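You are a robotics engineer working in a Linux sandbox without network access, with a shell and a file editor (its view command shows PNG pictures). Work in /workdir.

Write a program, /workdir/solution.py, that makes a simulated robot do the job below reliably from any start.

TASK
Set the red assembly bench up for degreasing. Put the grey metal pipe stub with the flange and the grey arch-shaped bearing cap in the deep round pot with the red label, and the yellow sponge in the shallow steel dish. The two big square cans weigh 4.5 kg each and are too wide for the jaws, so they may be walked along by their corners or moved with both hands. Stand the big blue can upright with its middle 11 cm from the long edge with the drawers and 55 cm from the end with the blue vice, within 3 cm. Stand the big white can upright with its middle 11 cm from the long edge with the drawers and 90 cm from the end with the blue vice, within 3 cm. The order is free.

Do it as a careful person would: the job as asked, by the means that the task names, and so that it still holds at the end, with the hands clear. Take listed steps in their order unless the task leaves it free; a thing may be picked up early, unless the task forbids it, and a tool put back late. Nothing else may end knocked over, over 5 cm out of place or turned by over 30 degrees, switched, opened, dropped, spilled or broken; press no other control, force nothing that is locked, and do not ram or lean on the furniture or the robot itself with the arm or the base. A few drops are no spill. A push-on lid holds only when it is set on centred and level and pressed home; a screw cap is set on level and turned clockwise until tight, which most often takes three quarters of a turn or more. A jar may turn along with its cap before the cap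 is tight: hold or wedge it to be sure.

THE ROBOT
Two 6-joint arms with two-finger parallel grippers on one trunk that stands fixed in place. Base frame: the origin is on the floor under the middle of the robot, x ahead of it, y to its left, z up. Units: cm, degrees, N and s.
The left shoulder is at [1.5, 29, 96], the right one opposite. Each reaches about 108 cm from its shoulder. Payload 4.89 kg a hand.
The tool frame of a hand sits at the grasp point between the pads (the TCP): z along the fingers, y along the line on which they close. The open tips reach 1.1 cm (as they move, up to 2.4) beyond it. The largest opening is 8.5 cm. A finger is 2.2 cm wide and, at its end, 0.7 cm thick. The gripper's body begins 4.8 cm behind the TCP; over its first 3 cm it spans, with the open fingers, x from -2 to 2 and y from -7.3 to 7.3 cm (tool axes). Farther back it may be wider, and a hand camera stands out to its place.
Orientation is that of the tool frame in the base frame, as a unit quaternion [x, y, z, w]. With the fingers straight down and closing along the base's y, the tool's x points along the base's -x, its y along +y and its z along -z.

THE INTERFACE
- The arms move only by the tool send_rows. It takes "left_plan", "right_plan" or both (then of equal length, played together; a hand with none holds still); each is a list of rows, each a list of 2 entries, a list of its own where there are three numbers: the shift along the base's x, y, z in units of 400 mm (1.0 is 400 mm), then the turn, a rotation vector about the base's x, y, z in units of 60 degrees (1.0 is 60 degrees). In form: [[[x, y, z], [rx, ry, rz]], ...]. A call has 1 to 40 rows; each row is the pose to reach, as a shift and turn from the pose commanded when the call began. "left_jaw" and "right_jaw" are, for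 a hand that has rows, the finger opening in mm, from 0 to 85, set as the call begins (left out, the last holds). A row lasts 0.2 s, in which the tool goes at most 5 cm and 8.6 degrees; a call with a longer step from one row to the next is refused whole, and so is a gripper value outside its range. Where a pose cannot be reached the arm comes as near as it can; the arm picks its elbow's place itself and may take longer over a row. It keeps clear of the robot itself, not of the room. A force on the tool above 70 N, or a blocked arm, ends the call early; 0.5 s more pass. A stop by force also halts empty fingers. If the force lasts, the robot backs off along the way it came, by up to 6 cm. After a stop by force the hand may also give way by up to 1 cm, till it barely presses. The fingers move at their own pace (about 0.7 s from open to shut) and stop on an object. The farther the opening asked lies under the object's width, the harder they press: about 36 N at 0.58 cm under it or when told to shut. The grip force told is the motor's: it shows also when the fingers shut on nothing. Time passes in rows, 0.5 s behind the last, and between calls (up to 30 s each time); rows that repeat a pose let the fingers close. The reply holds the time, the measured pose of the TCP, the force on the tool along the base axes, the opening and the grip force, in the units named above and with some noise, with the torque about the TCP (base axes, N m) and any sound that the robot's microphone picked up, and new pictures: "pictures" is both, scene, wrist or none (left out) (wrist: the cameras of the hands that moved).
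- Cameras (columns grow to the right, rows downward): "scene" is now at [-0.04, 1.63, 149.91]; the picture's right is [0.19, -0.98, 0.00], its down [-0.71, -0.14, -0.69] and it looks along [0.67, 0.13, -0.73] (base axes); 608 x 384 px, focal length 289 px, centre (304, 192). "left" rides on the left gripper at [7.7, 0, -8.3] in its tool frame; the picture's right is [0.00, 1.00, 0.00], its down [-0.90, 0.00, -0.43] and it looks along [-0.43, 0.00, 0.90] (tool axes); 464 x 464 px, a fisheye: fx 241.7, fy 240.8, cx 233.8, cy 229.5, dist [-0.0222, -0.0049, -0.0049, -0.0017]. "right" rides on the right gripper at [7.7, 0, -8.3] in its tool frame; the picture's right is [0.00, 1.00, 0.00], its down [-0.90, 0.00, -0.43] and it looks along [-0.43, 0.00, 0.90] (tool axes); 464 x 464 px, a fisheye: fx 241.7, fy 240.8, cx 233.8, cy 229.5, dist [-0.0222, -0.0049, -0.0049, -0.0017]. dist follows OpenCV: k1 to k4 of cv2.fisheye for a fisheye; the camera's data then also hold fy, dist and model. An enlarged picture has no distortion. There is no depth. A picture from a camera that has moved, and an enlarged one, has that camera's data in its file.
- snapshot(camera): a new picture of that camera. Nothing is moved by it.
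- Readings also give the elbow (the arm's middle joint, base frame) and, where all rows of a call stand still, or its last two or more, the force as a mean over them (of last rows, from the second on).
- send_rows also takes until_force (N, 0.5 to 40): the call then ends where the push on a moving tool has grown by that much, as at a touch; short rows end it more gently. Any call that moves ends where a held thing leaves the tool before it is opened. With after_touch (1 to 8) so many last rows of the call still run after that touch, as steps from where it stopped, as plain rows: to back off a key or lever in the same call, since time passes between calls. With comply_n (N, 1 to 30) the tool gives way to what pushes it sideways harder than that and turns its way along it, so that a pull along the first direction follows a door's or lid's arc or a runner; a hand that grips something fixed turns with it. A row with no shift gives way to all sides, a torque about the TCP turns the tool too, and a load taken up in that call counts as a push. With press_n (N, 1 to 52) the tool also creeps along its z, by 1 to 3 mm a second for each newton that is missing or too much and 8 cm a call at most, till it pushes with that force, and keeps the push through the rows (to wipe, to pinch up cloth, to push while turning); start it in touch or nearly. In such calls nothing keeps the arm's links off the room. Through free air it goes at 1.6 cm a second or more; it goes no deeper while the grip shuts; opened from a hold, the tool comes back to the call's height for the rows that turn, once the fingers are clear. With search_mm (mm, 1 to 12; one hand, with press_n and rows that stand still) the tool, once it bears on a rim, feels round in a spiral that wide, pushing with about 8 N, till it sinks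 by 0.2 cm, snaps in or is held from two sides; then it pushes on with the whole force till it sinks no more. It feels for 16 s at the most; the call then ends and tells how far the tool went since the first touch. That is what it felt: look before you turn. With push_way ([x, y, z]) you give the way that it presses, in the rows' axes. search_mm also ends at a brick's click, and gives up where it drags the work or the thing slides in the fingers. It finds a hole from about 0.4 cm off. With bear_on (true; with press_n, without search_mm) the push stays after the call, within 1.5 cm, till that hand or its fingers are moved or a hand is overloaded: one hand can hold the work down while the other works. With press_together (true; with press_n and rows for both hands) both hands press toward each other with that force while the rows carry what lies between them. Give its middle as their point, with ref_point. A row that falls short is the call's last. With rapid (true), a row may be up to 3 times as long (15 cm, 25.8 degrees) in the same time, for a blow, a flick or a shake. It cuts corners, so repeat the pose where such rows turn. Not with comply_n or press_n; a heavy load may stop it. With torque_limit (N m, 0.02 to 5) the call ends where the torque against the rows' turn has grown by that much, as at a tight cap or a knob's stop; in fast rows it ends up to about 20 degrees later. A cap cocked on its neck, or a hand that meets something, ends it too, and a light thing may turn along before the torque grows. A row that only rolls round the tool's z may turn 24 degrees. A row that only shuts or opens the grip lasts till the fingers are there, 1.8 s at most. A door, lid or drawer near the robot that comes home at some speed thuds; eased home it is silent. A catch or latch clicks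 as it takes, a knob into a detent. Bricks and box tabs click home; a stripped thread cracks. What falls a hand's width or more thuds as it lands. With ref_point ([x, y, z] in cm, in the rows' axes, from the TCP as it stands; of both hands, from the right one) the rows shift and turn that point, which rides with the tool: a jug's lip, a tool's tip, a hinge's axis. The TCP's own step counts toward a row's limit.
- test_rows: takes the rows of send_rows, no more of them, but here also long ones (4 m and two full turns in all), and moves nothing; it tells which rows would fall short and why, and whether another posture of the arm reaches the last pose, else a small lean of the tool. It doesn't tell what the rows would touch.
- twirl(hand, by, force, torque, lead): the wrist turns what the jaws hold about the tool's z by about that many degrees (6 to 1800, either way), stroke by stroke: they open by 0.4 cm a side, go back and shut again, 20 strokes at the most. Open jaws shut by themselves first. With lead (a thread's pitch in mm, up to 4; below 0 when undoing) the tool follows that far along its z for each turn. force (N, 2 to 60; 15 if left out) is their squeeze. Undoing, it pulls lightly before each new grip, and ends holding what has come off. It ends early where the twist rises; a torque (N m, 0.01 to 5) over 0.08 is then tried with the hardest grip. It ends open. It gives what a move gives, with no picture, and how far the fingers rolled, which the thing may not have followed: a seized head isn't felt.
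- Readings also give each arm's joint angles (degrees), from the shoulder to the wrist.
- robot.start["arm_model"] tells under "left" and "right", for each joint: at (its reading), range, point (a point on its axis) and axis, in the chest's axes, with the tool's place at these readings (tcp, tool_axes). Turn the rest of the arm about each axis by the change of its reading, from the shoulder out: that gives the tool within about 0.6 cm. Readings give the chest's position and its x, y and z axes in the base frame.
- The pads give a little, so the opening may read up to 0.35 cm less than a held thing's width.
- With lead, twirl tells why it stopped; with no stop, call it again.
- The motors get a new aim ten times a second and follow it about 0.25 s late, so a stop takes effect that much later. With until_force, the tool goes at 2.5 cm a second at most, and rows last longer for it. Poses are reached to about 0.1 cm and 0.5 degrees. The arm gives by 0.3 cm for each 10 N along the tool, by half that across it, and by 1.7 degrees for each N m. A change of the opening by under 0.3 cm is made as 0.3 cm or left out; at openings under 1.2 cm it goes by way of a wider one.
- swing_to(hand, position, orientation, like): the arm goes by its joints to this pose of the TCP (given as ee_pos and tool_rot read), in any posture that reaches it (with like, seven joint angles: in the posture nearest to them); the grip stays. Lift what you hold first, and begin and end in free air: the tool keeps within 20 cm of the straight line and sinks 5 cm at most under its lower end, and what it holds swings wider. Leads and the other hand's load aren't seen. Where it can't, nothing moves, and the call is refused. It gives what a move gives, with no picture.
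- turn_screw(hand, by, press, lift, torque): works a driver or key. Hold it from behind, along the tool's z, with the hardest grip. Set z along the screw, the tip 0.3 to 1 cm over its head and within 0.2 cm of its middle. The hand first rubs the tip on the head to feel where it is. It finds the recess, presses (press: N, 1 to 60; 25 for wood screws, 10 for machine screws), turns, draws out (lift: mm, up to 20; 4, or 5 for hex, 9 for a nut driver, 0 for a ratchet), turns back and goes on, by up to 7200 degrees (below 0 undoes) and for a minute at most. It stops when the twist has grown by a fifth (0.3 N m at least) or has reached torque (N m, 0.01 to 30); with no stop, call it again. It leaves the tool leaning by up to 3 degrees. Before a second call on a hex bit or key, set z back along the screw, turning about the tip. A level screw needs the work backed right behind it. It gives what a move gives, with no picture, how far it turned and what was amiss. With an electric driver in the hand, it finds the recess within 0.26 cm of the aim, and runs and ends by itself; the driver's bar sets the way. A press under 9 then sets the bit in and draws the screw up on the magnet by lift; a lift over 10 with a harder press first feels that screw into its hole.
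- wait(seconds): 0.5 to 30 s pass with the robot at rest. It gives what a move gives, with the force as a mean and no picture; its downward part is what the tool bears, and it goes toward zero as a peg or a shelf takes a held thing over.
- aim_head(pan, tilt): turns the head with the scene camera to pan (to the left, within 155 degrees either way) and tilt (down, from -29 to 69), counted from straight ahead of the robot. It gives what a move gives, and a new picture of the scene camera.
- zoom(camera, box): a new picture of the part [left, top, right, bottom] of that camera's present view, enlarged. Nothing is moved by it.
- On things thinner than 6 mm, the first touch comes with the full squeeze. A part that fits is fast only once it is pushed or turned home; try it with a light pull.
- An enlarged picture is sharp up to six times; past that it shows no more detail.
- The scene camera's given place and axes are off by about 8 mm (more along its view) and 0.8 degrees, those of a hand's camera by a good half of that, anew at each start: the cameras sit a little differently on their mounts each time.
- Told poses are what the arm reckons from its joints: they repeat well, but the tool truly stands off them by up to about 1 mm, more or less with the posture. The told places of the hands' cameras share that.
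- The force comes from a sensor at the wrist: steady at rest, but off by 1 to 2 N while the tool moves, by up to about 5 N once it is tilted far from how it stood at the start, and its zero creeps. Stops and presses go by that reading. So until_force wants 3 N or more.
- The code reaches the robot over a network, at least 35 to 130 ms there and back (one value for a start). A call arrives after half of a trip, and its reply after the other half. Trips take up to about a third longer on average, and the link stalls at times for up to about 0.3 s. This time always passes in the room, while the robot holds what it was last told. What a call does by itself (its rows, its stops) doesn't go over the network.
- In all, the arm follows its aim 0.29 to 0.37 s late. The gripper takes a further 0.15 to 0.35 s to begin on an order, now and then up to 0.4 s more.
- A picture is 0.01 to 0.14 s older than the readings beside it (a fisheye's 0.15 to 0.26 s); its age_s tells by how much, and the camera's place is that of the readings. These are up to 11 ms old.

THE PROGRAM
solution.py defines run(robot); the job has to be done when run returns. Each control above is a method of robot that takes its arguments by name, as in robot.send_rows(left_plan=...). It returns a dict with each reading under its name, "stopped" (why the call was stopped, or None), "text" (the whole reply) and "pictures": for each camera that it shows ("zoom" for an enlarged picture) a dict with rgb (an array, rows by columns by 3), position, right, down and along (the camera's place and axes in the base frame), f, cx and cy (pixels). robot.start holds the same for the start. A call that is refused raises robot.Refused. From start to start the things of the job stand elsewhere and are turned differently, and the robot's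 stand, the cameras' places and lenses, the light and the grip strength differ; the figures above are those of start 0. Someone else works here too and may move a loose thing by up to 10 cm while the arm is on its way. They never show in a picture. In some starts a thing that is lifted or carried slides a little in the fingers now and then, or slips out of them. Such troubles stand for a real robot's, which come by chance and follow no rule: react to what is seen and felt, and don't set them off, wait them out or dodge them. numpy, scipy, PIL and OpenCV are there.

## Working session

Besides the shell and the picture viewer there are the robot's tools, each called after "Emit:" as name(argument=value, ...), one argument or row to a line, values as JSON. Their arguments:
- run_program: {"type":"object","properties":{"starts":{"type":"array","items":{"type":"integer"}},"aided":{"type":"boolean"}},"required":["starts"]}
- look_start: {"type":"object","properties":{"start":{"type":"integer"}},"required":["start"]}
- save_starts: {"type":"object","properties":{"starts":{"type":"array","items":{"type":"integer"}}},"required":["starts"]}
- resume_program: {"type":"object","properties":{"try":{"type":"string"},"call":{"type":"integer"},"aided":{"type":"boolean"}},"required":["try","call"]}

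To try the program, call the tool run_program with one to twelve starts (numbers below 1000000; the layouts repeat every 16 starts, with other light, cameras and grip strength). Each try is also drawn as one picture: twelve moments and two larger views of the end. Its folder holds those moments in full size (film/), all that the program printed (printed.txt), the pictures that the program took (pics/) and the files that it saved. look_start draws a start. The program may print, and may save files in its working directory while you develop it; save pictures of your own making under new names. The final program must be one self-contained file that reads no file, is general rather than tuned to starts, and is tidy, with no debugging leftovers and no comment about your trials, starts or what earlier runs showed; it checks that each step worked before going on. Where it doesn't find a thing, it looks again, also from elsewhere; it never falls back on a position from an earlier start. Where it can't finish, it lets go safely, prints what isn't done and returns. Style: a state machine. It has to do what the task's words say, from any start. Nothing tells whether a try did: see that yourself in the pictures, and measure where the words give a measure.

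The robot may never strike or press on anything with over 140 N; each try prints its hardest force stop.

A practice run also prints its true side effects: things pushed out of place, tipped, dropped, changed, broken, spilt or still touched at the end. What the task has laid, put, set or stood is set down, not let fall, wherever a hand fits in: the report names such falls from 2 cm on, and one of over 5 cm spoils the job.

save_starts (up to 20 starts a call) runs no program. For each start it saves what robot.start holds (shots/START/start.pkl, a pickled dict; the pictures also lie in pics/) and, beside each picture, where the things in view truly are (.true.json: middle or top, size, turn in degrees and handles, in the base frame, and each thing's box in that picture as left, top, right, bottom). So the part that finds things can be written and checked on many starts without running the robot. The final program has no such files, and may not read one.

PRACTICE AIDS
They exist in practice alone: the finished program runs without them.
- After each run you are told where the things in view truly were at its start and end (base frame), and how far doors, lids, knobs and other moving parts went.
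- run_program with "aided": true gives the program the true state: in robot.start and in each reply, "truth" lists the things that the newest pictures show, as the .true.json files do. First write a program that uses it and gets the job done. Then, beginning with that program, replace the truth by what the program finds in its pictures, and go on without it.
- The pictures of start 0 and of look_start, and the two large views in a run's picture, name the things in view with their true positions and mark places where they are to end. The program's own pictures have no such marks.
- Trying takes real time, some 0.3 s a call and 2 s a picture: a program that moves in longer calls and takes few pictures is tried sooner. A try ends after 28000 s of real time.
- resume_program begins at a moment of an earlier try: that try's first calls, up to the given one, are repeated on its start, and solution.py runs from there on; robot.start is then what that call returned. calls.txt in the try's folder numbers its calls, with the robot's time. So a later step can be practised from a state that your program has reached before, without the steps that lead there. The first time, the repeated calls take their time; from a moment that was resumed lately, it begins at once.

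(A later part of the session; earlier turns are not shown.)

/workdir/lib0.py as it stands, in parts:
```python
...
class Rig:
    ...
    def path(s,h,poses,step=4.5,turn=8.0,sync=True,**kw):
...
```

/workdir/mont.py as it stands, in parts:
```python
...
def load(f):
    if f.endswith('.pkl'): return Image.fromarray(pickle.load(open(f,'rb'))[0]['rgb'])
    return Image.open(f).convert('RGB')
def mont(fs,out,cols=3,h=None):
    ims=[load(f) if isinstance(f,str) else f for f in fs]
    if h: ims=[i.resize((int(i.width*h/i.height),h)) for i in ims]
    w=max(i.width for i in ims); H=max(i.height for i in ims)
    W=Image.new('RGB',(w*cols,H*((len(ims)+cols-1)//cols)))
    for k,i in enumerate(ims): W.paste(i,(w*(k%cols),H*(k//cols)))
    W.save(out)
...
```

```bash
cd /workdir && cmp solution.py runs/028_start217/solution.py && echo same; grep -n "truth\|open(\|np.save\|imwrite" solution.py; sed -n 1,30p solution.py; cat src/j_job.py
```

```text
same
"""Set the red assembly bench up for degreasing.

The hand cameras survey the bench and match each thing's outline against the wood. The bearing
cap and the pipe stub are then set into the pot and the sponge into the dish, and the two cans
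are walked on their corners to their places. Job, at the end of the file, is the state machine:

    find_bench > survey > choose > approach > grasp > carry > set_down > release > inspect
                                                    > walk             > release > inspect

inspect leads back to choose, a step that fails its check leads to recover, and review looks
over the whole job before finish.
"""
import itertools
from collections import Counter
from dataclasses import dataclass, replace
from functools import cached_property

import cv2
import numpy as np
from scipy.optimize import least_squares
from scipy.sparse.csgraph import shortest_path
from scipy.spatial.transform import Rotation

# Units are cm, degrees and N; places are in the robot's base frame.
HANDS = ("left", "right")
UP = np.array([0.0, 0.0, 1.0])
TOP = 88.0                                   # height of the bench top


# ---------------------------------------------------------------- geometry


# ---------------------------------------------------------------- the job

SURVEY = ((8, 18, 35), (8, 46, -35), (8, 60, 90), (8, 74, 35), (8, 102, -35))       # u, v, yaw
SECOND_SURVEY = ((14, 5, 0), (26, 6, -30), (24, 35, 0), (24, 60, 0), (24, 85, 0), (22, 112, 0))
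CAN_TOLERANCE = 1.3
MOST_TRIES, MOST_SETBACKS = 16, 30


class Job:
    """The state machine: each state is a method that returns the next state."""

    def __init__(self, robot):
        self.body, self.scene, self.plan = Body(robot), None, None
        self.woods, self.errors = {}, None   # each camera's colour of the top and mounting error
        self.holding = False
        self.way_out = []                    # the way back up from where the working hand is
        self.edges = 0.0                     # the length of the edges last seen in the pot
        self.handled = set()                 # the things that the fingers have been at
        self.tries = Counter()

    def run(self):
        state = self.find_bench
        while state:
            try:
                state = state()
            except (Setback, self.body.robot.Refused) as trouble:
                print(f"{state.__name__}: {trouble}")
                self.tries["setbacks"] += 1
                state = self.after_setback(state)
        for name in self.undone(3.0):
            print(f"Not done: the {name}.")

    def after_setback(self, state):
        """Recover and go on, or wind up when the setbacks have become too many."""
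        if state == self.finish or self.tries["setbacks"] > MOST_SETBACKS + 2:
            return None
        if self.tries["setbacks"] < MOST_SETBACKS:
            return self.recover
        return self.abandon if self.holding else self.finish

    # ------------------------------------------------------------ moving

    def carries(self, hand):
        return self.holding and hand == self.plan.hand

    def balls(self, hand):
        if self.carries(hand):
            return laden(self.plan.kind, self.plan.grip, self.body.width(hand))
        return hand_balls(self.body.width(hand))

    def obstacles(self):
        return self.scene.obstacles(self.plan.name if self.holding else None)

    def way_to(self, hand, goal):
        """A clear way for a hand; a load goes over bare bench, and low unless that went wrong."""
        here, balls, blocks = self.body.pose(hand), self.balls(hand), self.obstacles()
        if not self.carries(hand):
            return plan_flight(hand, here, goal, balls, blocks)
        rise = shaft(hand, here, balls)[::-1]
        bends = safe_route(self.scene, self.plan.name, here.p, goal.p)
        way = plan_flight(hand, rise[-1], goal, balls, blocks, bends)
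        if way and not self.plan.mishaps:
            way = lowered(hand, way, balls, blocks, rise[-1].p[2] - here.p[2])
        return way and [pose for pose in rise if pose.p[2] < way[0].p[2] - 1] + way

    def glide(self, hand, goal, opening=None):
        here = self.body.pose(hand)
        if length(goal.p - here.p) < 0.3 and length(turn_between(here.R, goal.R)) < 1.5:
            return
        way = self.way_to(hand, goal)
        if way is None:
            raise Setback("there is no clear way for the arm")
        if not self.body.move(hand, way[1:] + [goal], opening=opening):
            raise Setback(self.body.reading["stopped"])
        if length(goal.p - self.body.pose(hand).p) > 2:
            raise Setback("the arm fell short")

    def fly(self, hand, goal, opening=None):
        """Take a hand to a pose above the loose things, with the other one out of its way."""
        for other in HANDS:
            if other != hand and length(self.body.pose(other).p - rest_pose(other).p) > 3:
                self.glide(other, rest_pose(other))
        self.glide(hand, goal, opening)

    def height(self):
        return self.body.pose(self.plan.hand).p[2]

    def descend(self, way, guard, step=1.5):
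        """Go down along a way, feeling for a touch; tells whether there was none."""
        way = [pose for pose in way[:-1] if pose.p[2] < self.height() - 0.3] + way[-1:]
        return self.body.move(self.plan.hand, way, step, guard)

    def ascend(self):
        way = [pose for pose in self.way_out if pose.p[2] > self.height() + 0.3]
        if way and not self.body.move(self.plan.hand, way, 2.5):
            raise Setback(self.body.reading["stopped"])
        self.way_out = []

    def gripping(self):
        hand, hold = self.plan.hand, self.plan.kind.hold
        return abs(self.body.width(hand) - hold.width) < 0.7 and self.body.squeeze(hand) > 1.5

    # ------------------------------------------------------------ looking

    def prepare(self, view):
        view.colours = Colours(view, self.woods[view.name])
        return view.correct(self.errors[view.name]) if self.errors else view

    def look(self, hand):
        view = self.prepare(self.body.snapshot(hand))
        if self.holding:
            load = self.plan.kind.block(self.body.pose(hand) @ self.plan.grip)
            view.blot_block(view.unhidden, load, 0.8)
        return view

    def look_from_above(self, place, height=44):
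        """Look down on a place with the handier hand, turned no more than a good view asks for."""
        busy = self.plan and self.plan.hand
        hand = min(self.scene.hands,
                   key=lambda hand: length(place - ARM_BASE[hand]) - 15 * (hand == busy))
        yaw = bearing(-self.body.pose(hand).R[:, 0])
        poses = [viewpoint(hand, place, yaw + more, height) for more in (0, 45, -45, 90, -90, 180)]
        poses = [pose for pose in poses
                 if clearance(hand, [pose], self.balls(hand), self.obstacles()) > 2]
        if poses:
            self.fly(hand, max(poses, key=lambda pose: min(facing(pose, place), 0.8)))
        return self.look(hand)

    def tour(self, stations):
        """Pictures from all the stations, each taken by the hands that get there."""
        views, bench = [], self.scene.bench
        for hand in HANDS:
            for u, v, yaw in stations[::-int(SIDE[hand])]:
                place = bench.place((u, -v, 0))
                far = {other: length((place - ARM_BASE[other])[:2]) for other in HANDS}
                if far[hand] > max(75, min(far.values())):
                    continue
                place = ARM_BASE[hand] + (place - ARM_BASE[hand]) * min(1, 75 / far[hand])
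                pose = viewpoint(hand, place, bench.yaw + (yaw if yaw < 90 else -90 * SIDE[hand]))
                if clearance(hand, [pose], self.balls(hand), self.obstacles()) > 3:
                    self.fly(hand, pose)
                    views.append(self.body.snapshot(hand))
        return views

    def learn_wood(self, views):
        for name in {view.name for view in views}:
            self.woods[name] = wood_colour([view for view in views if view.name == name])

    def calibrate(self, views):
        """Fix the bench's place and the cameras' errors, if the pictures show enough for that."""
        self.learn_wood(views)
        bench, _ = exact_bench([self.prepare(view) for view in views], self.scene.bench)
        errors = mounting_errors(views, bench)
        bench, sure = exact_bench([view.correct(errors[view.name]) for view in views], bench)
        if sure:
            hands = [hand for hand in HANDS if any(view.name == hand for view in views)]
            self.scene, self.errors = Scene(bench, hands), errors
        return sure

    def find(self, name, views, near=None):
        """Look for a thing in pictures and note where and how it lies; tells if it was found."""
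        scene, things, kind = self.scene, self.scene.things, KINDS[name]
        score, pose = locate(scene, name, kind, views, near)
        enough = 0.65 if kind.small else 0.38
        if score < 0.75 and name in self.handled & FALLEN.keys():
            fallen_score, fallen_pose = locate(scene, name, FALLEN[name], views, near)
            if fallen_score > score + 0.05:
                kind, score, pose, enough = FALLEN[name], fallen_score, fallen_pose, 0.56
        if score < enough:
            return False
        if name in things:
            old, period = things[name], kind.period
            pose = Pose.flat(*pose.p[:2], old.yaw + (period and wrap(pose.yaw - old.yaw, period)))
            for other, home in HOMES.items():
                if home == name and scene.at_home(other):
                    things[other] = pose @ old.inverse() @ things[other]
        things[name], scene.kinds[name] = pose, kind
        return True

    def refresh(self, view, wanted):
        """Look again for a thing, and for all else in good view; tells whether it was found."""
        scene, found = self.scene, []
        for name, pose in list(scene.things.items()):
            hidden = scene.in_pot(name) or self.holding and name == self.plan.name
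            shown = name == wanted or view.shows(scene.top(name)) and not scene.fallen(name)
            if shown and not hidden and self.find(name, [view], pose.p):
                found.append(name)
        return wanted in found

    def pot_has_gained(self):
        """Whether there is more metal in the pot than at the last look."""
        view = self.look_from_above(self.scene.things["pot"].p, 42)
        self.refresh(view, "pot")
        before, self.edges = self.edges, edges_in(self.scene.things["pot"], view)
        return self.edges > before + 18

    def undone(self, tolerance=CAN_TOLERANCE):
        things = self.scene.things if self.scene else {}
        cans = [name for name in CAN_GOALS if name not in things
                or length(things[name].p - self.scene.goal(name)) > tolerance]
        return [name for name in HOMES if not (things and self.scene.at_home(name))] + cans

    # ------------------------------------------------------------ states: taking stock

    def find_bench(self):
        views = self.body.views(self.body.reading["pictures"])
        for pan in (None, 0, 45, -45):
            if pan is not None:
                views.append(self.body.look_round(pan))
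            self.learn_wood(views)
            bench = rough_bench([self.prepare(view) for view in views])
            if bench is not None:
                self.scene = Scene(bench)
                return self.survey
        return self.finish

    def survey(self):
        self.tries["survey"] += 1
        views = []
        for stations in (SURVEY, SECOND_SURVEY) if self.tries["survey"] <= 8 else ():
            views += self.tour(stations)
            if not views or not (self.errors or self.calibrate(views)):
                continue
            views = [self.prepare(view) for view in views]
            for name in KINDS:
                if not (self.scene.at_home(name) or self.find(name, views)):
                    self.scene.things.pop(name, None)
            self.scene.clutter = clutter(self.scene, views)
            if len(self.scene.things) == len(KINDS):
                self.scene.bystanders = self.scene.bystanders or self.scene.clutter
                break
        return self.choose if self.errors else self.finish

    def choose(self):
        things, self.plan = self.scene.things, None
        todo = [name for name in self.undone() if self.tries[name] < MOST_TRIES
                and name in things and HOMES.get(name, name) in things]
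        if "bearing cap" in todo:            # the stub is to stand on the cap, so it has to wait
            todo.sort(key=lambda name: name == "pipe stub")
        for name in todo:
            self.plan = (plan_delivery if name in HOMES else plan_walk)(self.scene, name)
            if self.plan:
                self.tries[name] += 1
                return self.approach
        return self.review

    # ------------------------------------------------------------ states: handling a thing

    def grasp_way(self):
        plan = self.plan
        tool = self.scene.things[plan.name] @ plan.grip.inverse()
        return shaft(plan.hand, tool, hand_balls(plan.kind.hold.opening))

    def approach(self):
        plan, things = self.plan, self.scene.things
        before, view = dict(things), None
        if len(plan.steps) > 4:
            midway = (things[plan.name].p + self.scene.goal(plan.name)) / 2
            self.refresh(self.look_from_above(midway), None)
        if self.scene.fallen(plan.name):     # its outline is then plain only from straight above
            view = self.look_from_above(things[plan.name].p)
        self.fly(plan.hand, self.grasp_way()[0], plan.kind.hold.opening)
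        if not self.refresh(view or self.look(plan.hand), plan.name):
            raise Setback(f"the {plan.name} is not where it was")
        moved = any(displaced(things[name], before[name]) for name in before)
        return self.choose if moved or self.scene.kinds[plan.name] is not plan.kind else self.grasp

    def grasp(self):
        plan, way = self.plan, self.grasp_way()
        self.way_out = way[::-1]
        self.handled.add(plan.name)
        if not self.descend(way, 8):
            self.scene.bumps[plan.name] += 1
            raise Setback(f"the fingers met something above the {plan.name}")
        if self.tries[plan.name, "gone"] < 2 and not self.scene.fallen(plan.name):
            thing, view = self.scene.things[plan.name], self.look(plan.hand)
            score, seen = locate(self.scene, plan.name, plan.kind, [view], thing.p)
            if score < 0.25 or length(seen.p - thing.p) > 2:
                self.tries[plan.name, "gone"] += 1
                raise Setback(f"the {plan.name} is not between the fingers")
        self.body.jaws(plan.hand, plan.kind.hold.squeezed)
        if not self.gripping():
            raise Setback(f"the fingers did not close on the {plan.name}")
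        self.holding, self.way_out = True, []
        return self.carry if plan.name in HOMES else self.walk

    def way_down(self):
        way = (way_to_handover if self.plan.handover else way_home)(self.scene, self.plan)
        if way is None:
            raise Setback(f"there is no way to set the {self.plan.name} down")
        return way

    def carry(self):
        plan, way = self.plan, self.way_down()
        home = None if plan.handover else HOMES[plan.name]
        place = self.scene.top(home) if home else way[-1].p
        higher = way[0].raised(2 + 6 * min(plan.mishaps, 2))
        self.fly(plan.hand, lookout(self.scene, plan.hand, higher, place, self.balls(plan.hand)))
        if not self.gripping():
            raise Setback(f"the {plan.name} slipped out")
        if not self.refresh(self.look(plan.hand), home) and home:
            raise Setback(f"the {home} is not where it was")
        way = self.way_down()
        self.fly(plan.hand, way[0])
        self.way_out = way[::-1]
        return self.set_down

    def set_down(self):
        plan, way = self.plan, self.way_out[::-1]
        seat = way[-1]
        if plan.name == "pipe stub" and self.scene.at_home("bearing cap") and not plan.handover:
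            seat = seat.raised(self.scene.kinds["bearing cap"].height)
        upper = [pose for pose in way if pose.p[2] > seat.p[2] + 1] + [seat.raised(0.8)]
        if self.descend(upper, 6):
            self.descend([way[-1].raised(-0.1 if plan.name == "sponge" else -1.0)], 4, 0.2)
        if not self.gripping():
            raise Setback(f"the {plan.name} slipped out")
        if self.height() > seat.p[2] + 3 + plan.mishaps:
            raise Setback(f"the {plan.name} met something on its way down")
        if self.height() > seat.p[2] + 0.8:               # it has turned in the fingers
            self.descend([seat.raised(0.5)], 14, 0.2)
        self.scene.things[plan.name] = way[-1] @ plan.grip
        return self.release

    def walk(self):
        plan, body = self.plan, self.body
        can, held = self.scene.things[plan.name], plan.grip.inverse()
        aim, width = body.pose(plan.hand), body.width(plan.hand)
        for count, (poses, can) in enumerate(gait(can, plan.steps)):
            if not body.move(plan.hand, [pose @ held for pose in poses], 1.5, origin=aim):
                raise Setback(body.reading["stopped"])
            aim, self.scene.things[plan.name] = poses[-1] @ held, can
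            force, spread = body.force(plan.hand), body.width(plan.hand) - width
            slack = count > 3 and force[2] > -10          # the cap has crept down the pads
            cocked = not -0.2 < spread < 0.065            # it is about to twist out of them
            caught = length(force[:2]) > 20
            if count > 0 and (slack or cocked or caught):
                break
        poses = [can @ tipped(0, 0, pitch) @ held for pitch in (0.75, 0.5, 0.25, 0, 0)]
        body.move(plan.hand, poses, origin=aim)
        self.way_out = shaft(plan.hand, body.pose(plan.hand), hand_balls(7.5))[::-1]
        return self.release

    def release(self):
        hand = self.plan.hand
        for opening in self.plan.kind.hold.loosened:
            self.body.jaws(hand, opening)
            self.body.move(hand, [self.body.pose(hand).raised(1.3)])
        self.holding = False
        self.ascend()
        return self.inspect

    def inspect(self):
        """See where the thing that was last handled is now."""
        name, things = self.plan.name, self.scene.things
        in_pot = self.scene.in_pot(name)
        if not in_pot and self.refresh(self.look_from_above(things[name].p), name):
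            return self.survey if self.plan.mishaps > 2 else self.choose
        if HOMES.get(name) == "pot" and self.pot_has_gained():
            things[name] = things[name] if in_pot else things["pot"]
            return self.choose
        del things[name]
        return self.survey

    # ------------------------------------------------------------ states: setbacks and the end

    def recover(self):
        """Get clear after a setback, keeping hold only of a small thing that is still held well."""
        plan = self.plan
        if plan is None or plan.name not in self.scene.things:
            return self.survey if self.scene else self.finish
        hand, hold = plan.hand, plan.kind.hold
        if self.holding and plan.name in HOMES and self.gripping():
            plan.mishaps += 1
            plan.handover |= plan.mishaps > 2
            self.ascend()
            return self.carry if plan.mishaps < 6 else self.abandon
        if self.holding:
            below = self.body.pose(hand) @ plan.grip
            self.scene.things[plan.name] = Pose.flat(*below.p[:2], below.yaw)
            self.way_out = shaft(hand, self.body.pose(hand), hand_balls(hold.opening))[::-1]
            self.holding = False
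        self.body.jaws(hand, max(self.body.width(hand) + 0.6, hold.loosened[0]))
        self.ascend()
        return self.inspect

    def abandon(self):
        """Lower the load straight down until it rests on something, to let it go there."""
        plan, pose, balls = self.plan, self.body.pose(self.plan.hand), self.balls(self.plan.hand)
        way = shaft(plan.hand, pose.raised(TOP - lowest(pose, balls)), balls)
        self.way_out = way[::-1]
        self.descend(way, 5, 1.0)
        below = way[-1] @ plan.grip
        self.scene.things[plan.name] = Pose.flat(*below.p[:2], below.yaw)
        return self.release

    def review(self):
        """Look over all that has been placed, and search anew for what is still to do."""
        self.tries["review"] += 1
        before = self.undone(2.0)
        for name in ("pot", *CAN_GOALS, "dish"):
            if name in self.scene.things:
                self.refresh(self.look_from_above(self.scene.things[name].p), name)
        if self.tries["review"] > 2 or not self.undone(2.0):
            return self.finish
        return self.survey if before else self.choose

    def finish(self):
        if self.scene:
            self.ascend()
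            for hand in HANDS:
                self.glide(hand, rest_pose(hand))


def displaced(pose, other):
    return length(pose.p - other.p) > 1.5 or abs(wrap(pose.yaw - other.yaw)) > 10


def run(robot):
    Job(robot).run()
```

```bash
cd /workdir && python3 - <<'E'
import glob,json,os
from mont import mont
d='runs/028_start217/pics/'
fs=sorted(glob.glob(d+'*.png'))
for f in fs:
    c=json.load(open(f[:-3]+'json')); print(os.path.basename(f),[round(x,1) for x in c['position']], c.get('time'))
E
sed -n 60,140p runs/028_start217/calls.txt | tr '\n' ';'; cat mont.py
```

```text
000_left.png [29.5, 10.9, 140.3] None
000_right.png [34.4, -21.8, 136.0] None
000_scene.png [1.3, 0.3, 152.5] None
004_left.png [57.7, -8.6, 133.4] None
008_left.png [59.0, 4.4, 134.0] None
010_left.png [59.2, 18.5, 134.0] None
013_left.png [59.7, 46.4, 134.0] None
018_right.png [57.9, 3.3, 132.6] None
020_right.png [58.8, -9.5, 134.0] None
023_right.png [58.4, -37.5, 134.1] None
029_left.png [58.2, 25.0, 126.4] None
032_left.png [58.3, 24.9, 100.3] None
039_left.png [58.8, 19.7, 132.1] None
042_left.png [58.1, 25.2, 126.4] None
043_left.png [58.1, 25.2, 126.4] None
046_left.png [58.1, 25.4, 100.4] None
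050_left.png [79.3, 22.4, 128.9] None
060_left.png [82.2, 28.9, 130.2] None
064_left.png [52.7, -12.9, 124.3] None
066_left.png [53.5, -12.1, 123.8] None
069_left.png [55.2, -14.0, 103.2] None
076_left.png [59.5, -7.5, 130.2] None
079_left.png [64.8, -9.8, 131.9] None
085_right.png [65.5, -49.2, 124.6] None
088_right.png [65.5, -49.4, 99.7] None
092_right.png [56.3, -49.5, 128.1] None
105_right.png [56.7, -48.5, 131.9] None
109_left.png [67.7, 6.4, 130.6] None
111_left.png [62.0, 1.7, 123.0] None
113_left.png [62.1, 1.9, 118.4] None
129_left.png [63.8, 11.7, 131.4] None
132_left.png [65.4, -8.3, 132.2] None
140_left.png [82.0, 34.0, 129.2] None
149_left.png [82.0, 28.8, 130.2] None
153_left.png [51.5, 16.4, 123.0] None
155_left.png [51.7, 16.5, 118.4] None
165_left.png [62.2, 10.2, 131.7] None
168_right.png [68.4, -28.3, 132.0] None
170_right.png [60.2, -31.3, 122.9] None
173_right.png [60.1, -31.3, 118.3] None
186_right.png [63.2, -25.3, 131.9] None
189_left.png [80.8, 29.1, 131.0] None
192_left.png [62.5, 10.0, 132.0] None
195_right.png [63.6, -25.4, 131.9] None
197_right.png [56.9, -48.4, 132.0] None
60 145.4 s send_rows;61 145.6 s snapshot;62 147.3 s send_rows;63 151.5 s send_rows;64 154.3 s send_rows;65 158.0 s send_rows;66 158.1 s snapshot;67 168.9 s send_rows;68 169.0 s snapshot;69 171.2 s send_rows;70 175.1 s send_rows;71 176.4 s send_rows;72 176.5 s snapshot;73 178.2 s send_rows;74 189.1 s send_rows;75 190.9 s send_rows;76 193.1 s send_rows;77 194.0 s send_rows;78 195.7 s send_rows;79 196.7 s send_rows;80 200.0 s send_rows;81 201.6 s send_rows;82 201.7 s snapshot;83 207.1 s send_rows;84 212.0 s send_rows;85 212.1 s snapshot;86 214.1 s send_rows;87 214.2 s snapshot;88 217.1 s send_rows;89 217.2 s snapshot;90 219.6 s send_rows;91 221.5 s send_rows;92 225.7 s send_rows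;93 229.8 s send_rows;94 234.3 s send_rows;95 238.9 s send_rows;96 243.4 s send_rows;97 245.2 s send_rows;98 247.9 s send_rows;99 248.9 s send_rows;100 250.0 s send_rows;101 252.0 s send_rows;102 252.1 s snapshot;103 256.4 s send_rows;104 257.6 s send_rows;105 257.7 s snapshot;106 260.9 s send_rows;107 263.0 s send_rows;108 274.2 s send_rows;109 276.2 s send_rows;110 282.4 s send_rows;111 285.9 s send_rows;112 286.0 s snapshot;113 288.5 s send_rows;114 298.5 s send_rows;115 300.2 s send_rows;116 302.1 s send_rows;117 303.1 s send_rows;118 306.2 s send_rows;119 307.8 s send_rows;120 307.9 s snapshot;121 312.9 s send_rows;122 314.9 s send_rows;123 315.0 s snapshot;124 317.8 s send_rows;125 318.0 s snapshot;126 320.3 s send_rows;127 322.3 s send_rows;128 325.6 s send_rows;129 327.4 s send_rows;130 329.9 s send_rows;131 330.9 s send_rows;132 332.0 s send_rows;133 334.0 s send_rows;134 334.1 s snapshot;135 340.6 s send_rows;136 344.7 s send_rows;137 344.9 s snapshot;138 347.0 s send_rows;139 347.1 s snapshot;140 349.9 s send_rows;import sys,pickle
from PIL import Image
def load(f):
    if f.endswith('.pkl'): return Image.fromarray(pickle.load(open(f,'rb'))[0]['rgb'])
    return Image.open(f).convert('RGB')
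def mont(fs,out,cols=3,h=None):
    ims=[load(f) if isinstance(f,str) else f for f in fs]
    if h: ims=[i.resize((int(i.width*h/i.height),h)) for i in ims]
    w=max(i.width for i in ims); H=max(i.height for i in ims)
    W=Image.new('RGB',(w*cols,H*((len(ims)+cols-1)//cols)))
    for k,i in enumerate(ims): W.paste(i,(w*(k%cols),H*(k//cols)))
    W.save(out)
if __name__=='__main__':
    mont(sys.argv[4:],sys.argv[1],int(sys.argv[2]),int(sys.argv[3]) or None)
```

```bash
cd /workdir && d=runs/028_start217/pics; python3 mont.py /tmp/m2.png 4 400 $d/029_left.png $d/032_left.png $d/039_left.png $d/042_left.png $d/050_left.png $d/060_left.png $d/064_left.png $d/069_left.png $d/076_left.png $d/079_left.png $d/132_left.png $d/140_left.png
```

```text
(no output)
```

View /tmp/m2.png

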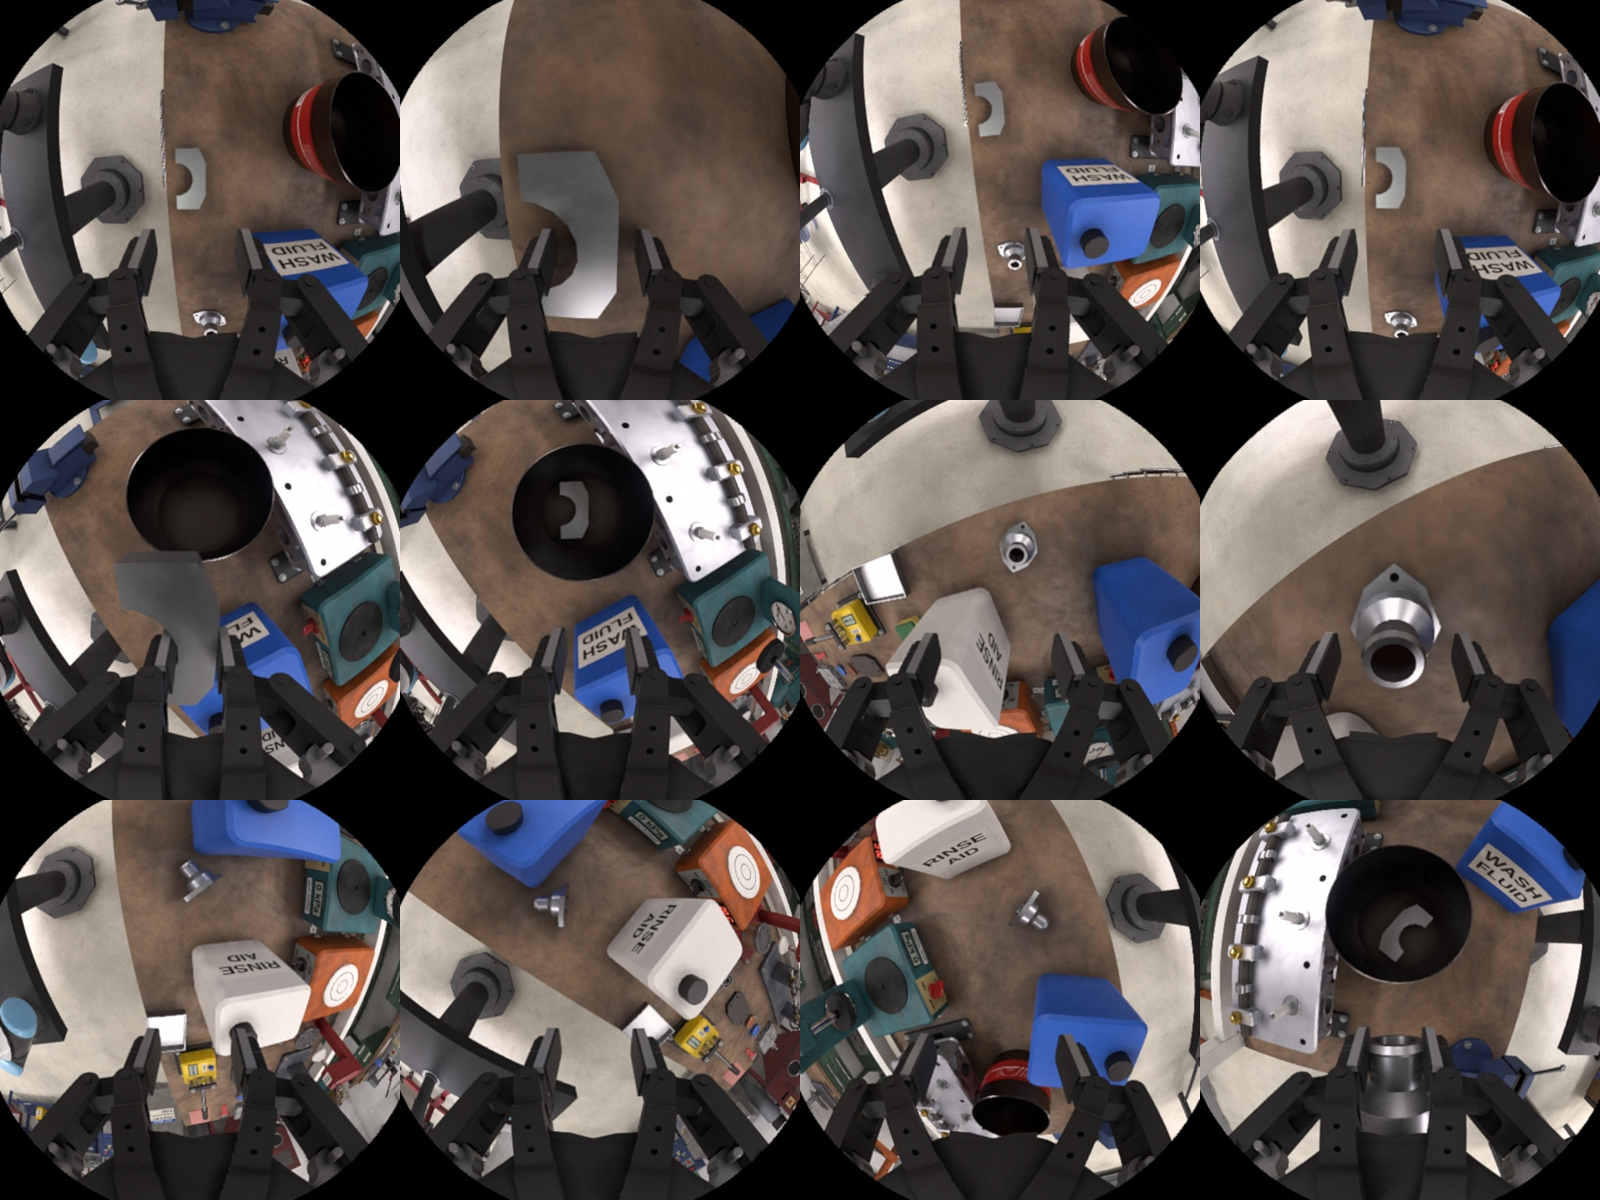

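```bash
cd /workdir && for s in 216 219; do python3 - $s <<'E'
import glob,json,os,sys
from mont import mont
from PIL import Image,ImageDraw
s=sys.argv[1]
d=f'runs/028_start{s}/pics/'
fs=[f for f in sorted(glob.glob(d+'*_[lr]*.png')) if int(os.path.basename(f)[:3])>24][:30]
ims=[]
for f in fs:
    im=Image.open(f).convert('RGB').resize((280,280)); ImageDraw.Draw(im).text((2,2),os.path.basename(f),fill='yellow'); ims.append(im)
mont(ims,f'/tmp/m{s}.png',6)
E
done
```

```text
(no output)
```

View /tmp/m216.png

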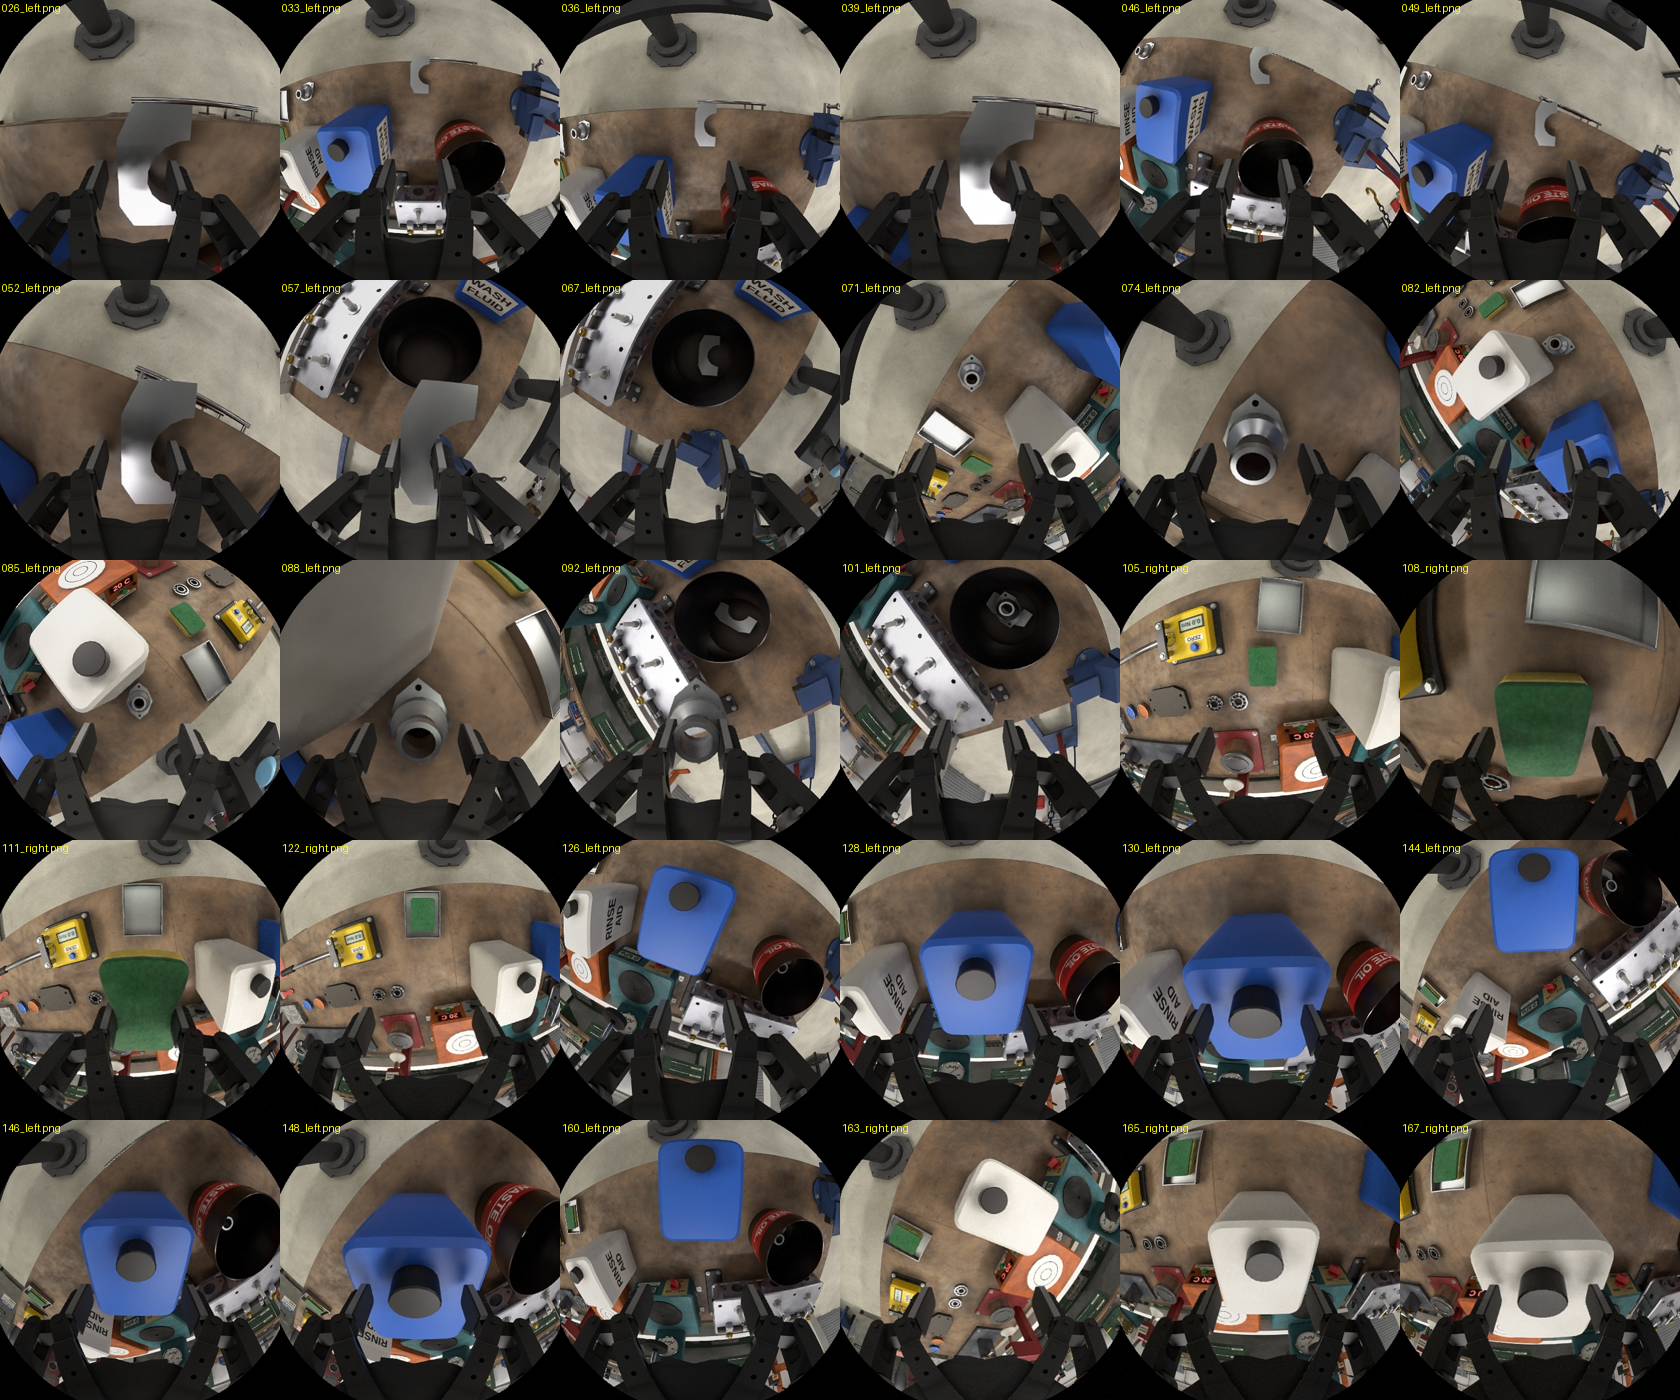

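View /tmp/m219.png

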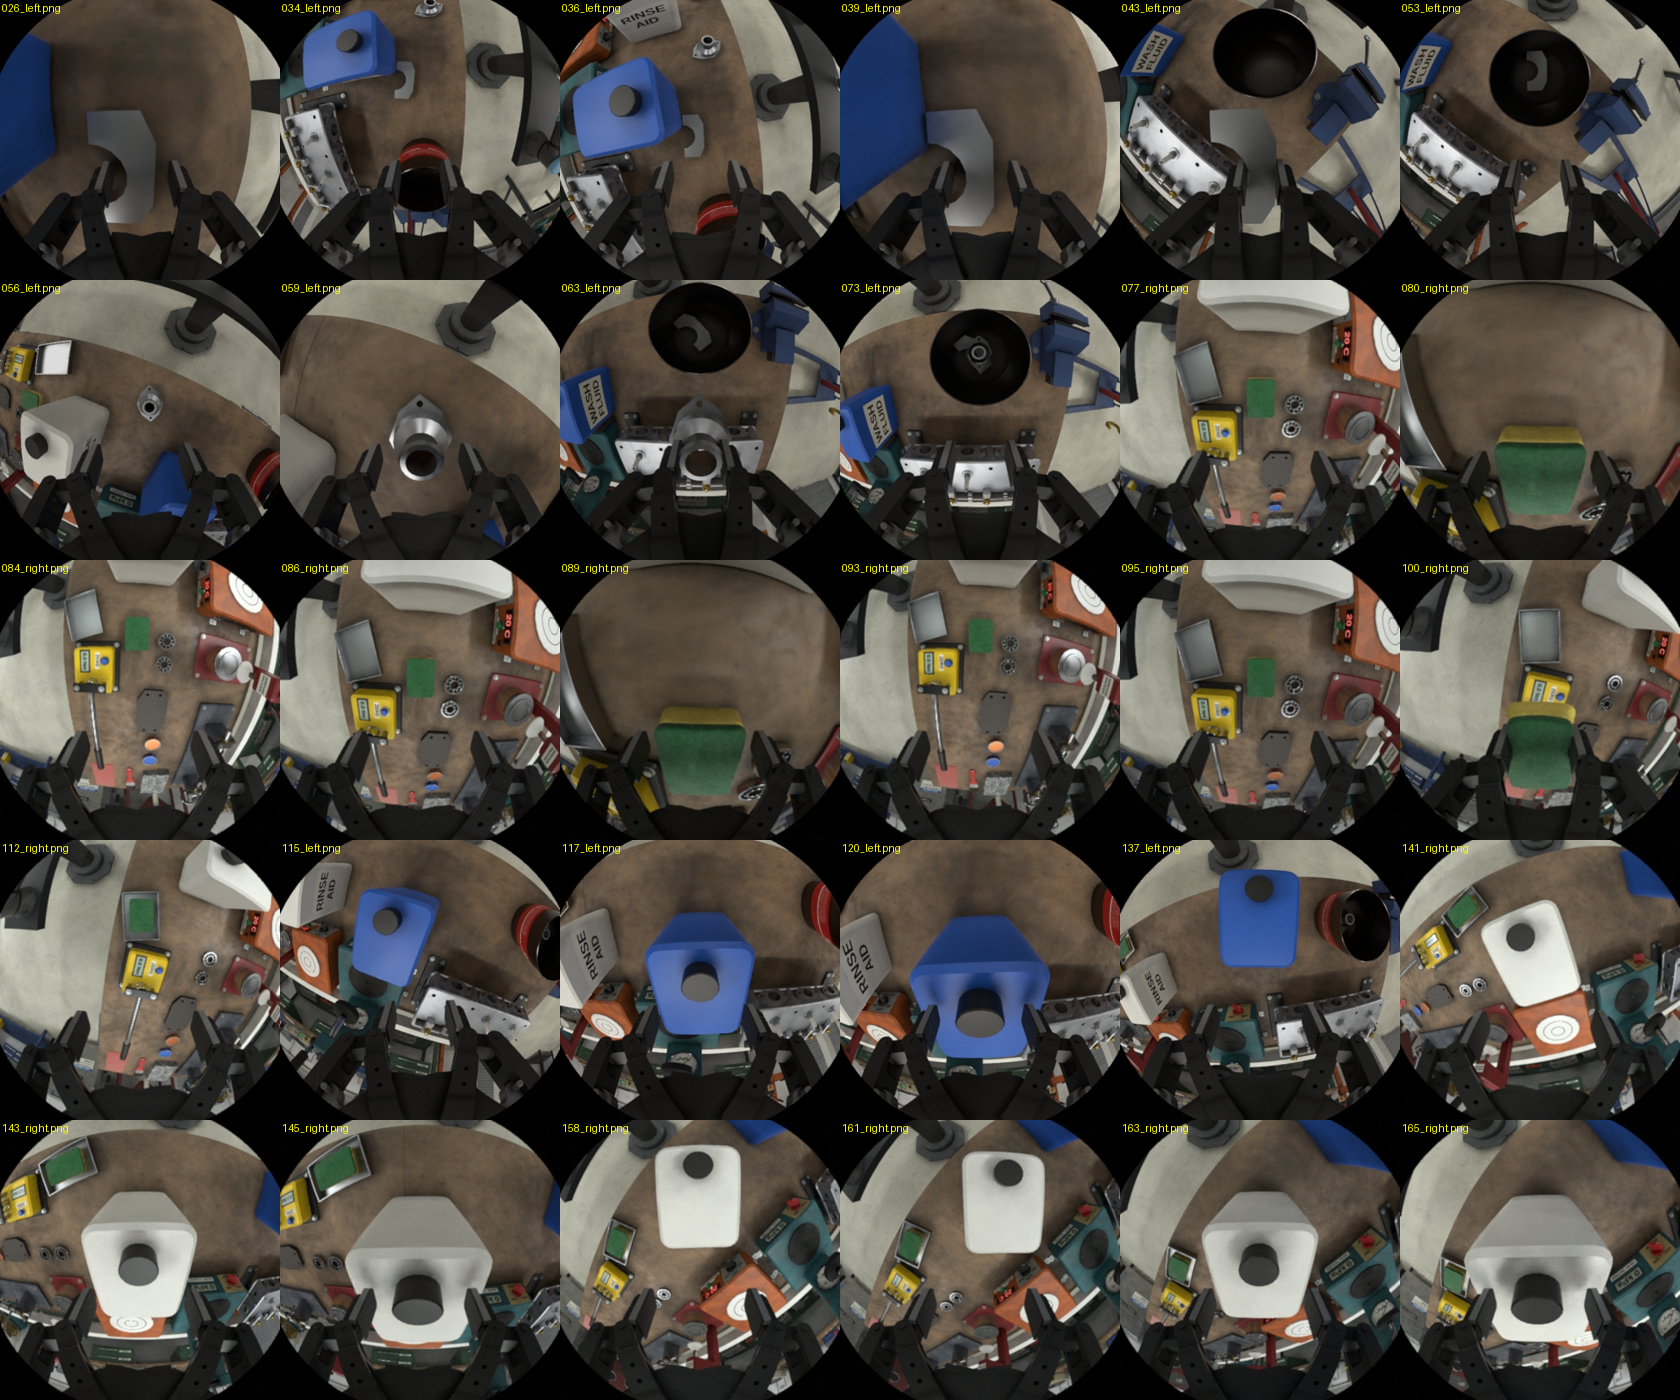

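```bash
cd /workdir && python3 - <<'E'
import glob,os
from mont import mont
from PIL import Image,ImageDraw
ims=[]
for d in sorted(glob.glob('runs/028_*')):
    f=sorted(glob.glob(d+'/film/11_*.png'))[-1]
    im=Image.open(f).convert('RGB'); im=im.resize((560,int(im.height*560/im.width))); ImageDraw.Draw(im).text((4,im.height-14),d[-3:],fill='yellow'); ims.append(im)
mont(ims,'/tmp/mend.png',3)
E
for d in runs/028_*; do cmp -s solution.py $d/solution.py && echo -n "same "; echo $d $(wc -l < $d/printed.txt); done; cat runs/028_start22[01]/printed.txt runs/028_start238/printed.txt; python3 -m py_compile solution.py && echo ok; grep -n -i "start [0-9]\|trial\|debug\|TODO\|earlier run" solution.py
```

```text
same runs/028_start209 0
same runs/028_start213 1
same runs/028_start216 3
same runs/028_start217 2
same runs/028_start218 0
same runs/028_start219 3
same runs/028_start220 1
same runs/028_start221 2
same runs/028_start224 0
same runs/028_start227 0
same runs/028_start228 0
same runs/028_start238 1
grasp: the pipe stub is not between the fingers
grasp: the sponge is not between the fingers
grasp: the sponge is not between the fingers
grasp: the pipe stub is not between the fingers
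ok
1450:        todo = [name for name in self.undone() if self.tries[name] < MOST_TRIES
1452:        if "bearing cap" in todo:            # the stub is to stand on the cap, so it has to wait
1453:            todo.sort(key=lambda name: name == "pipe stub")
1454:        for name in todo:
```

View /tmp/mend.png

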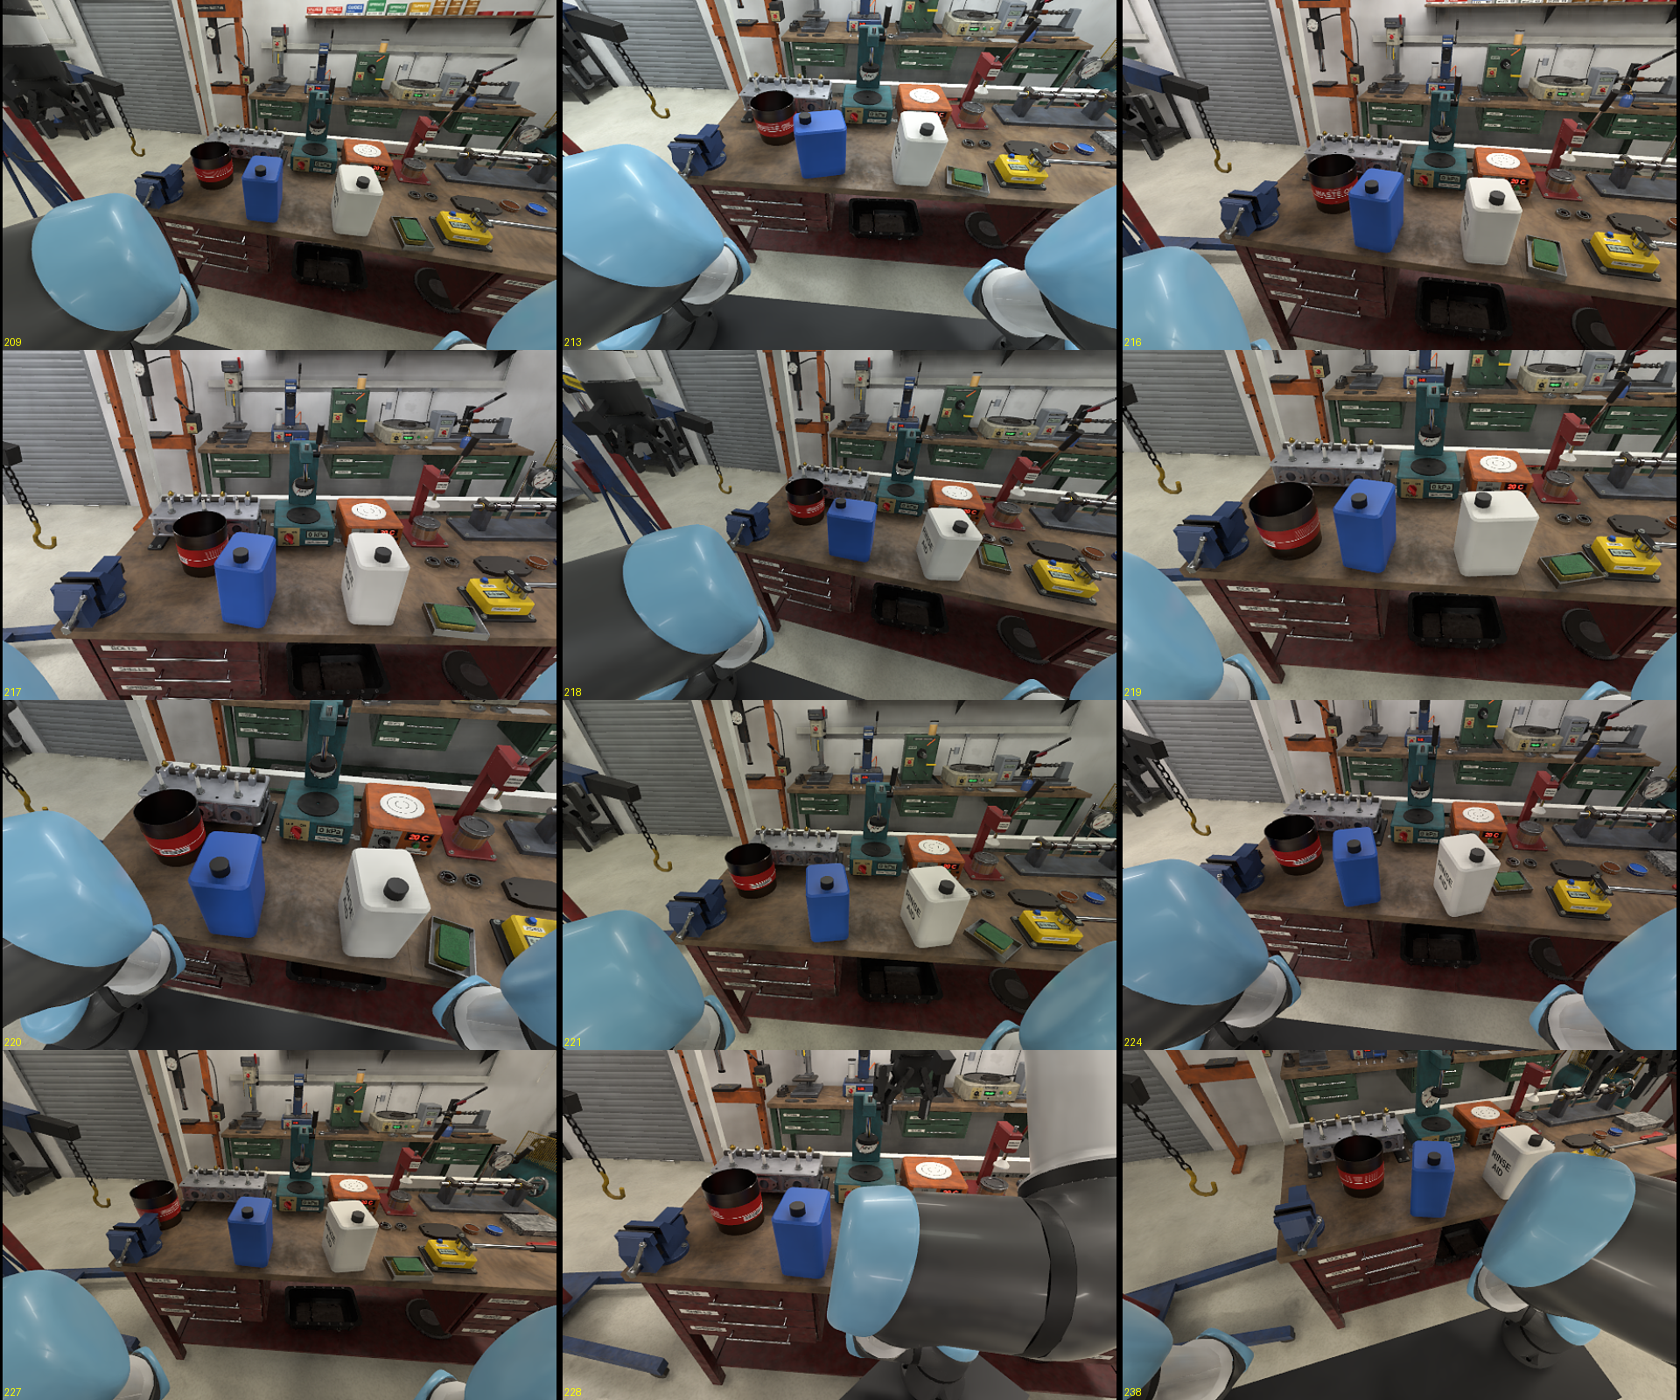

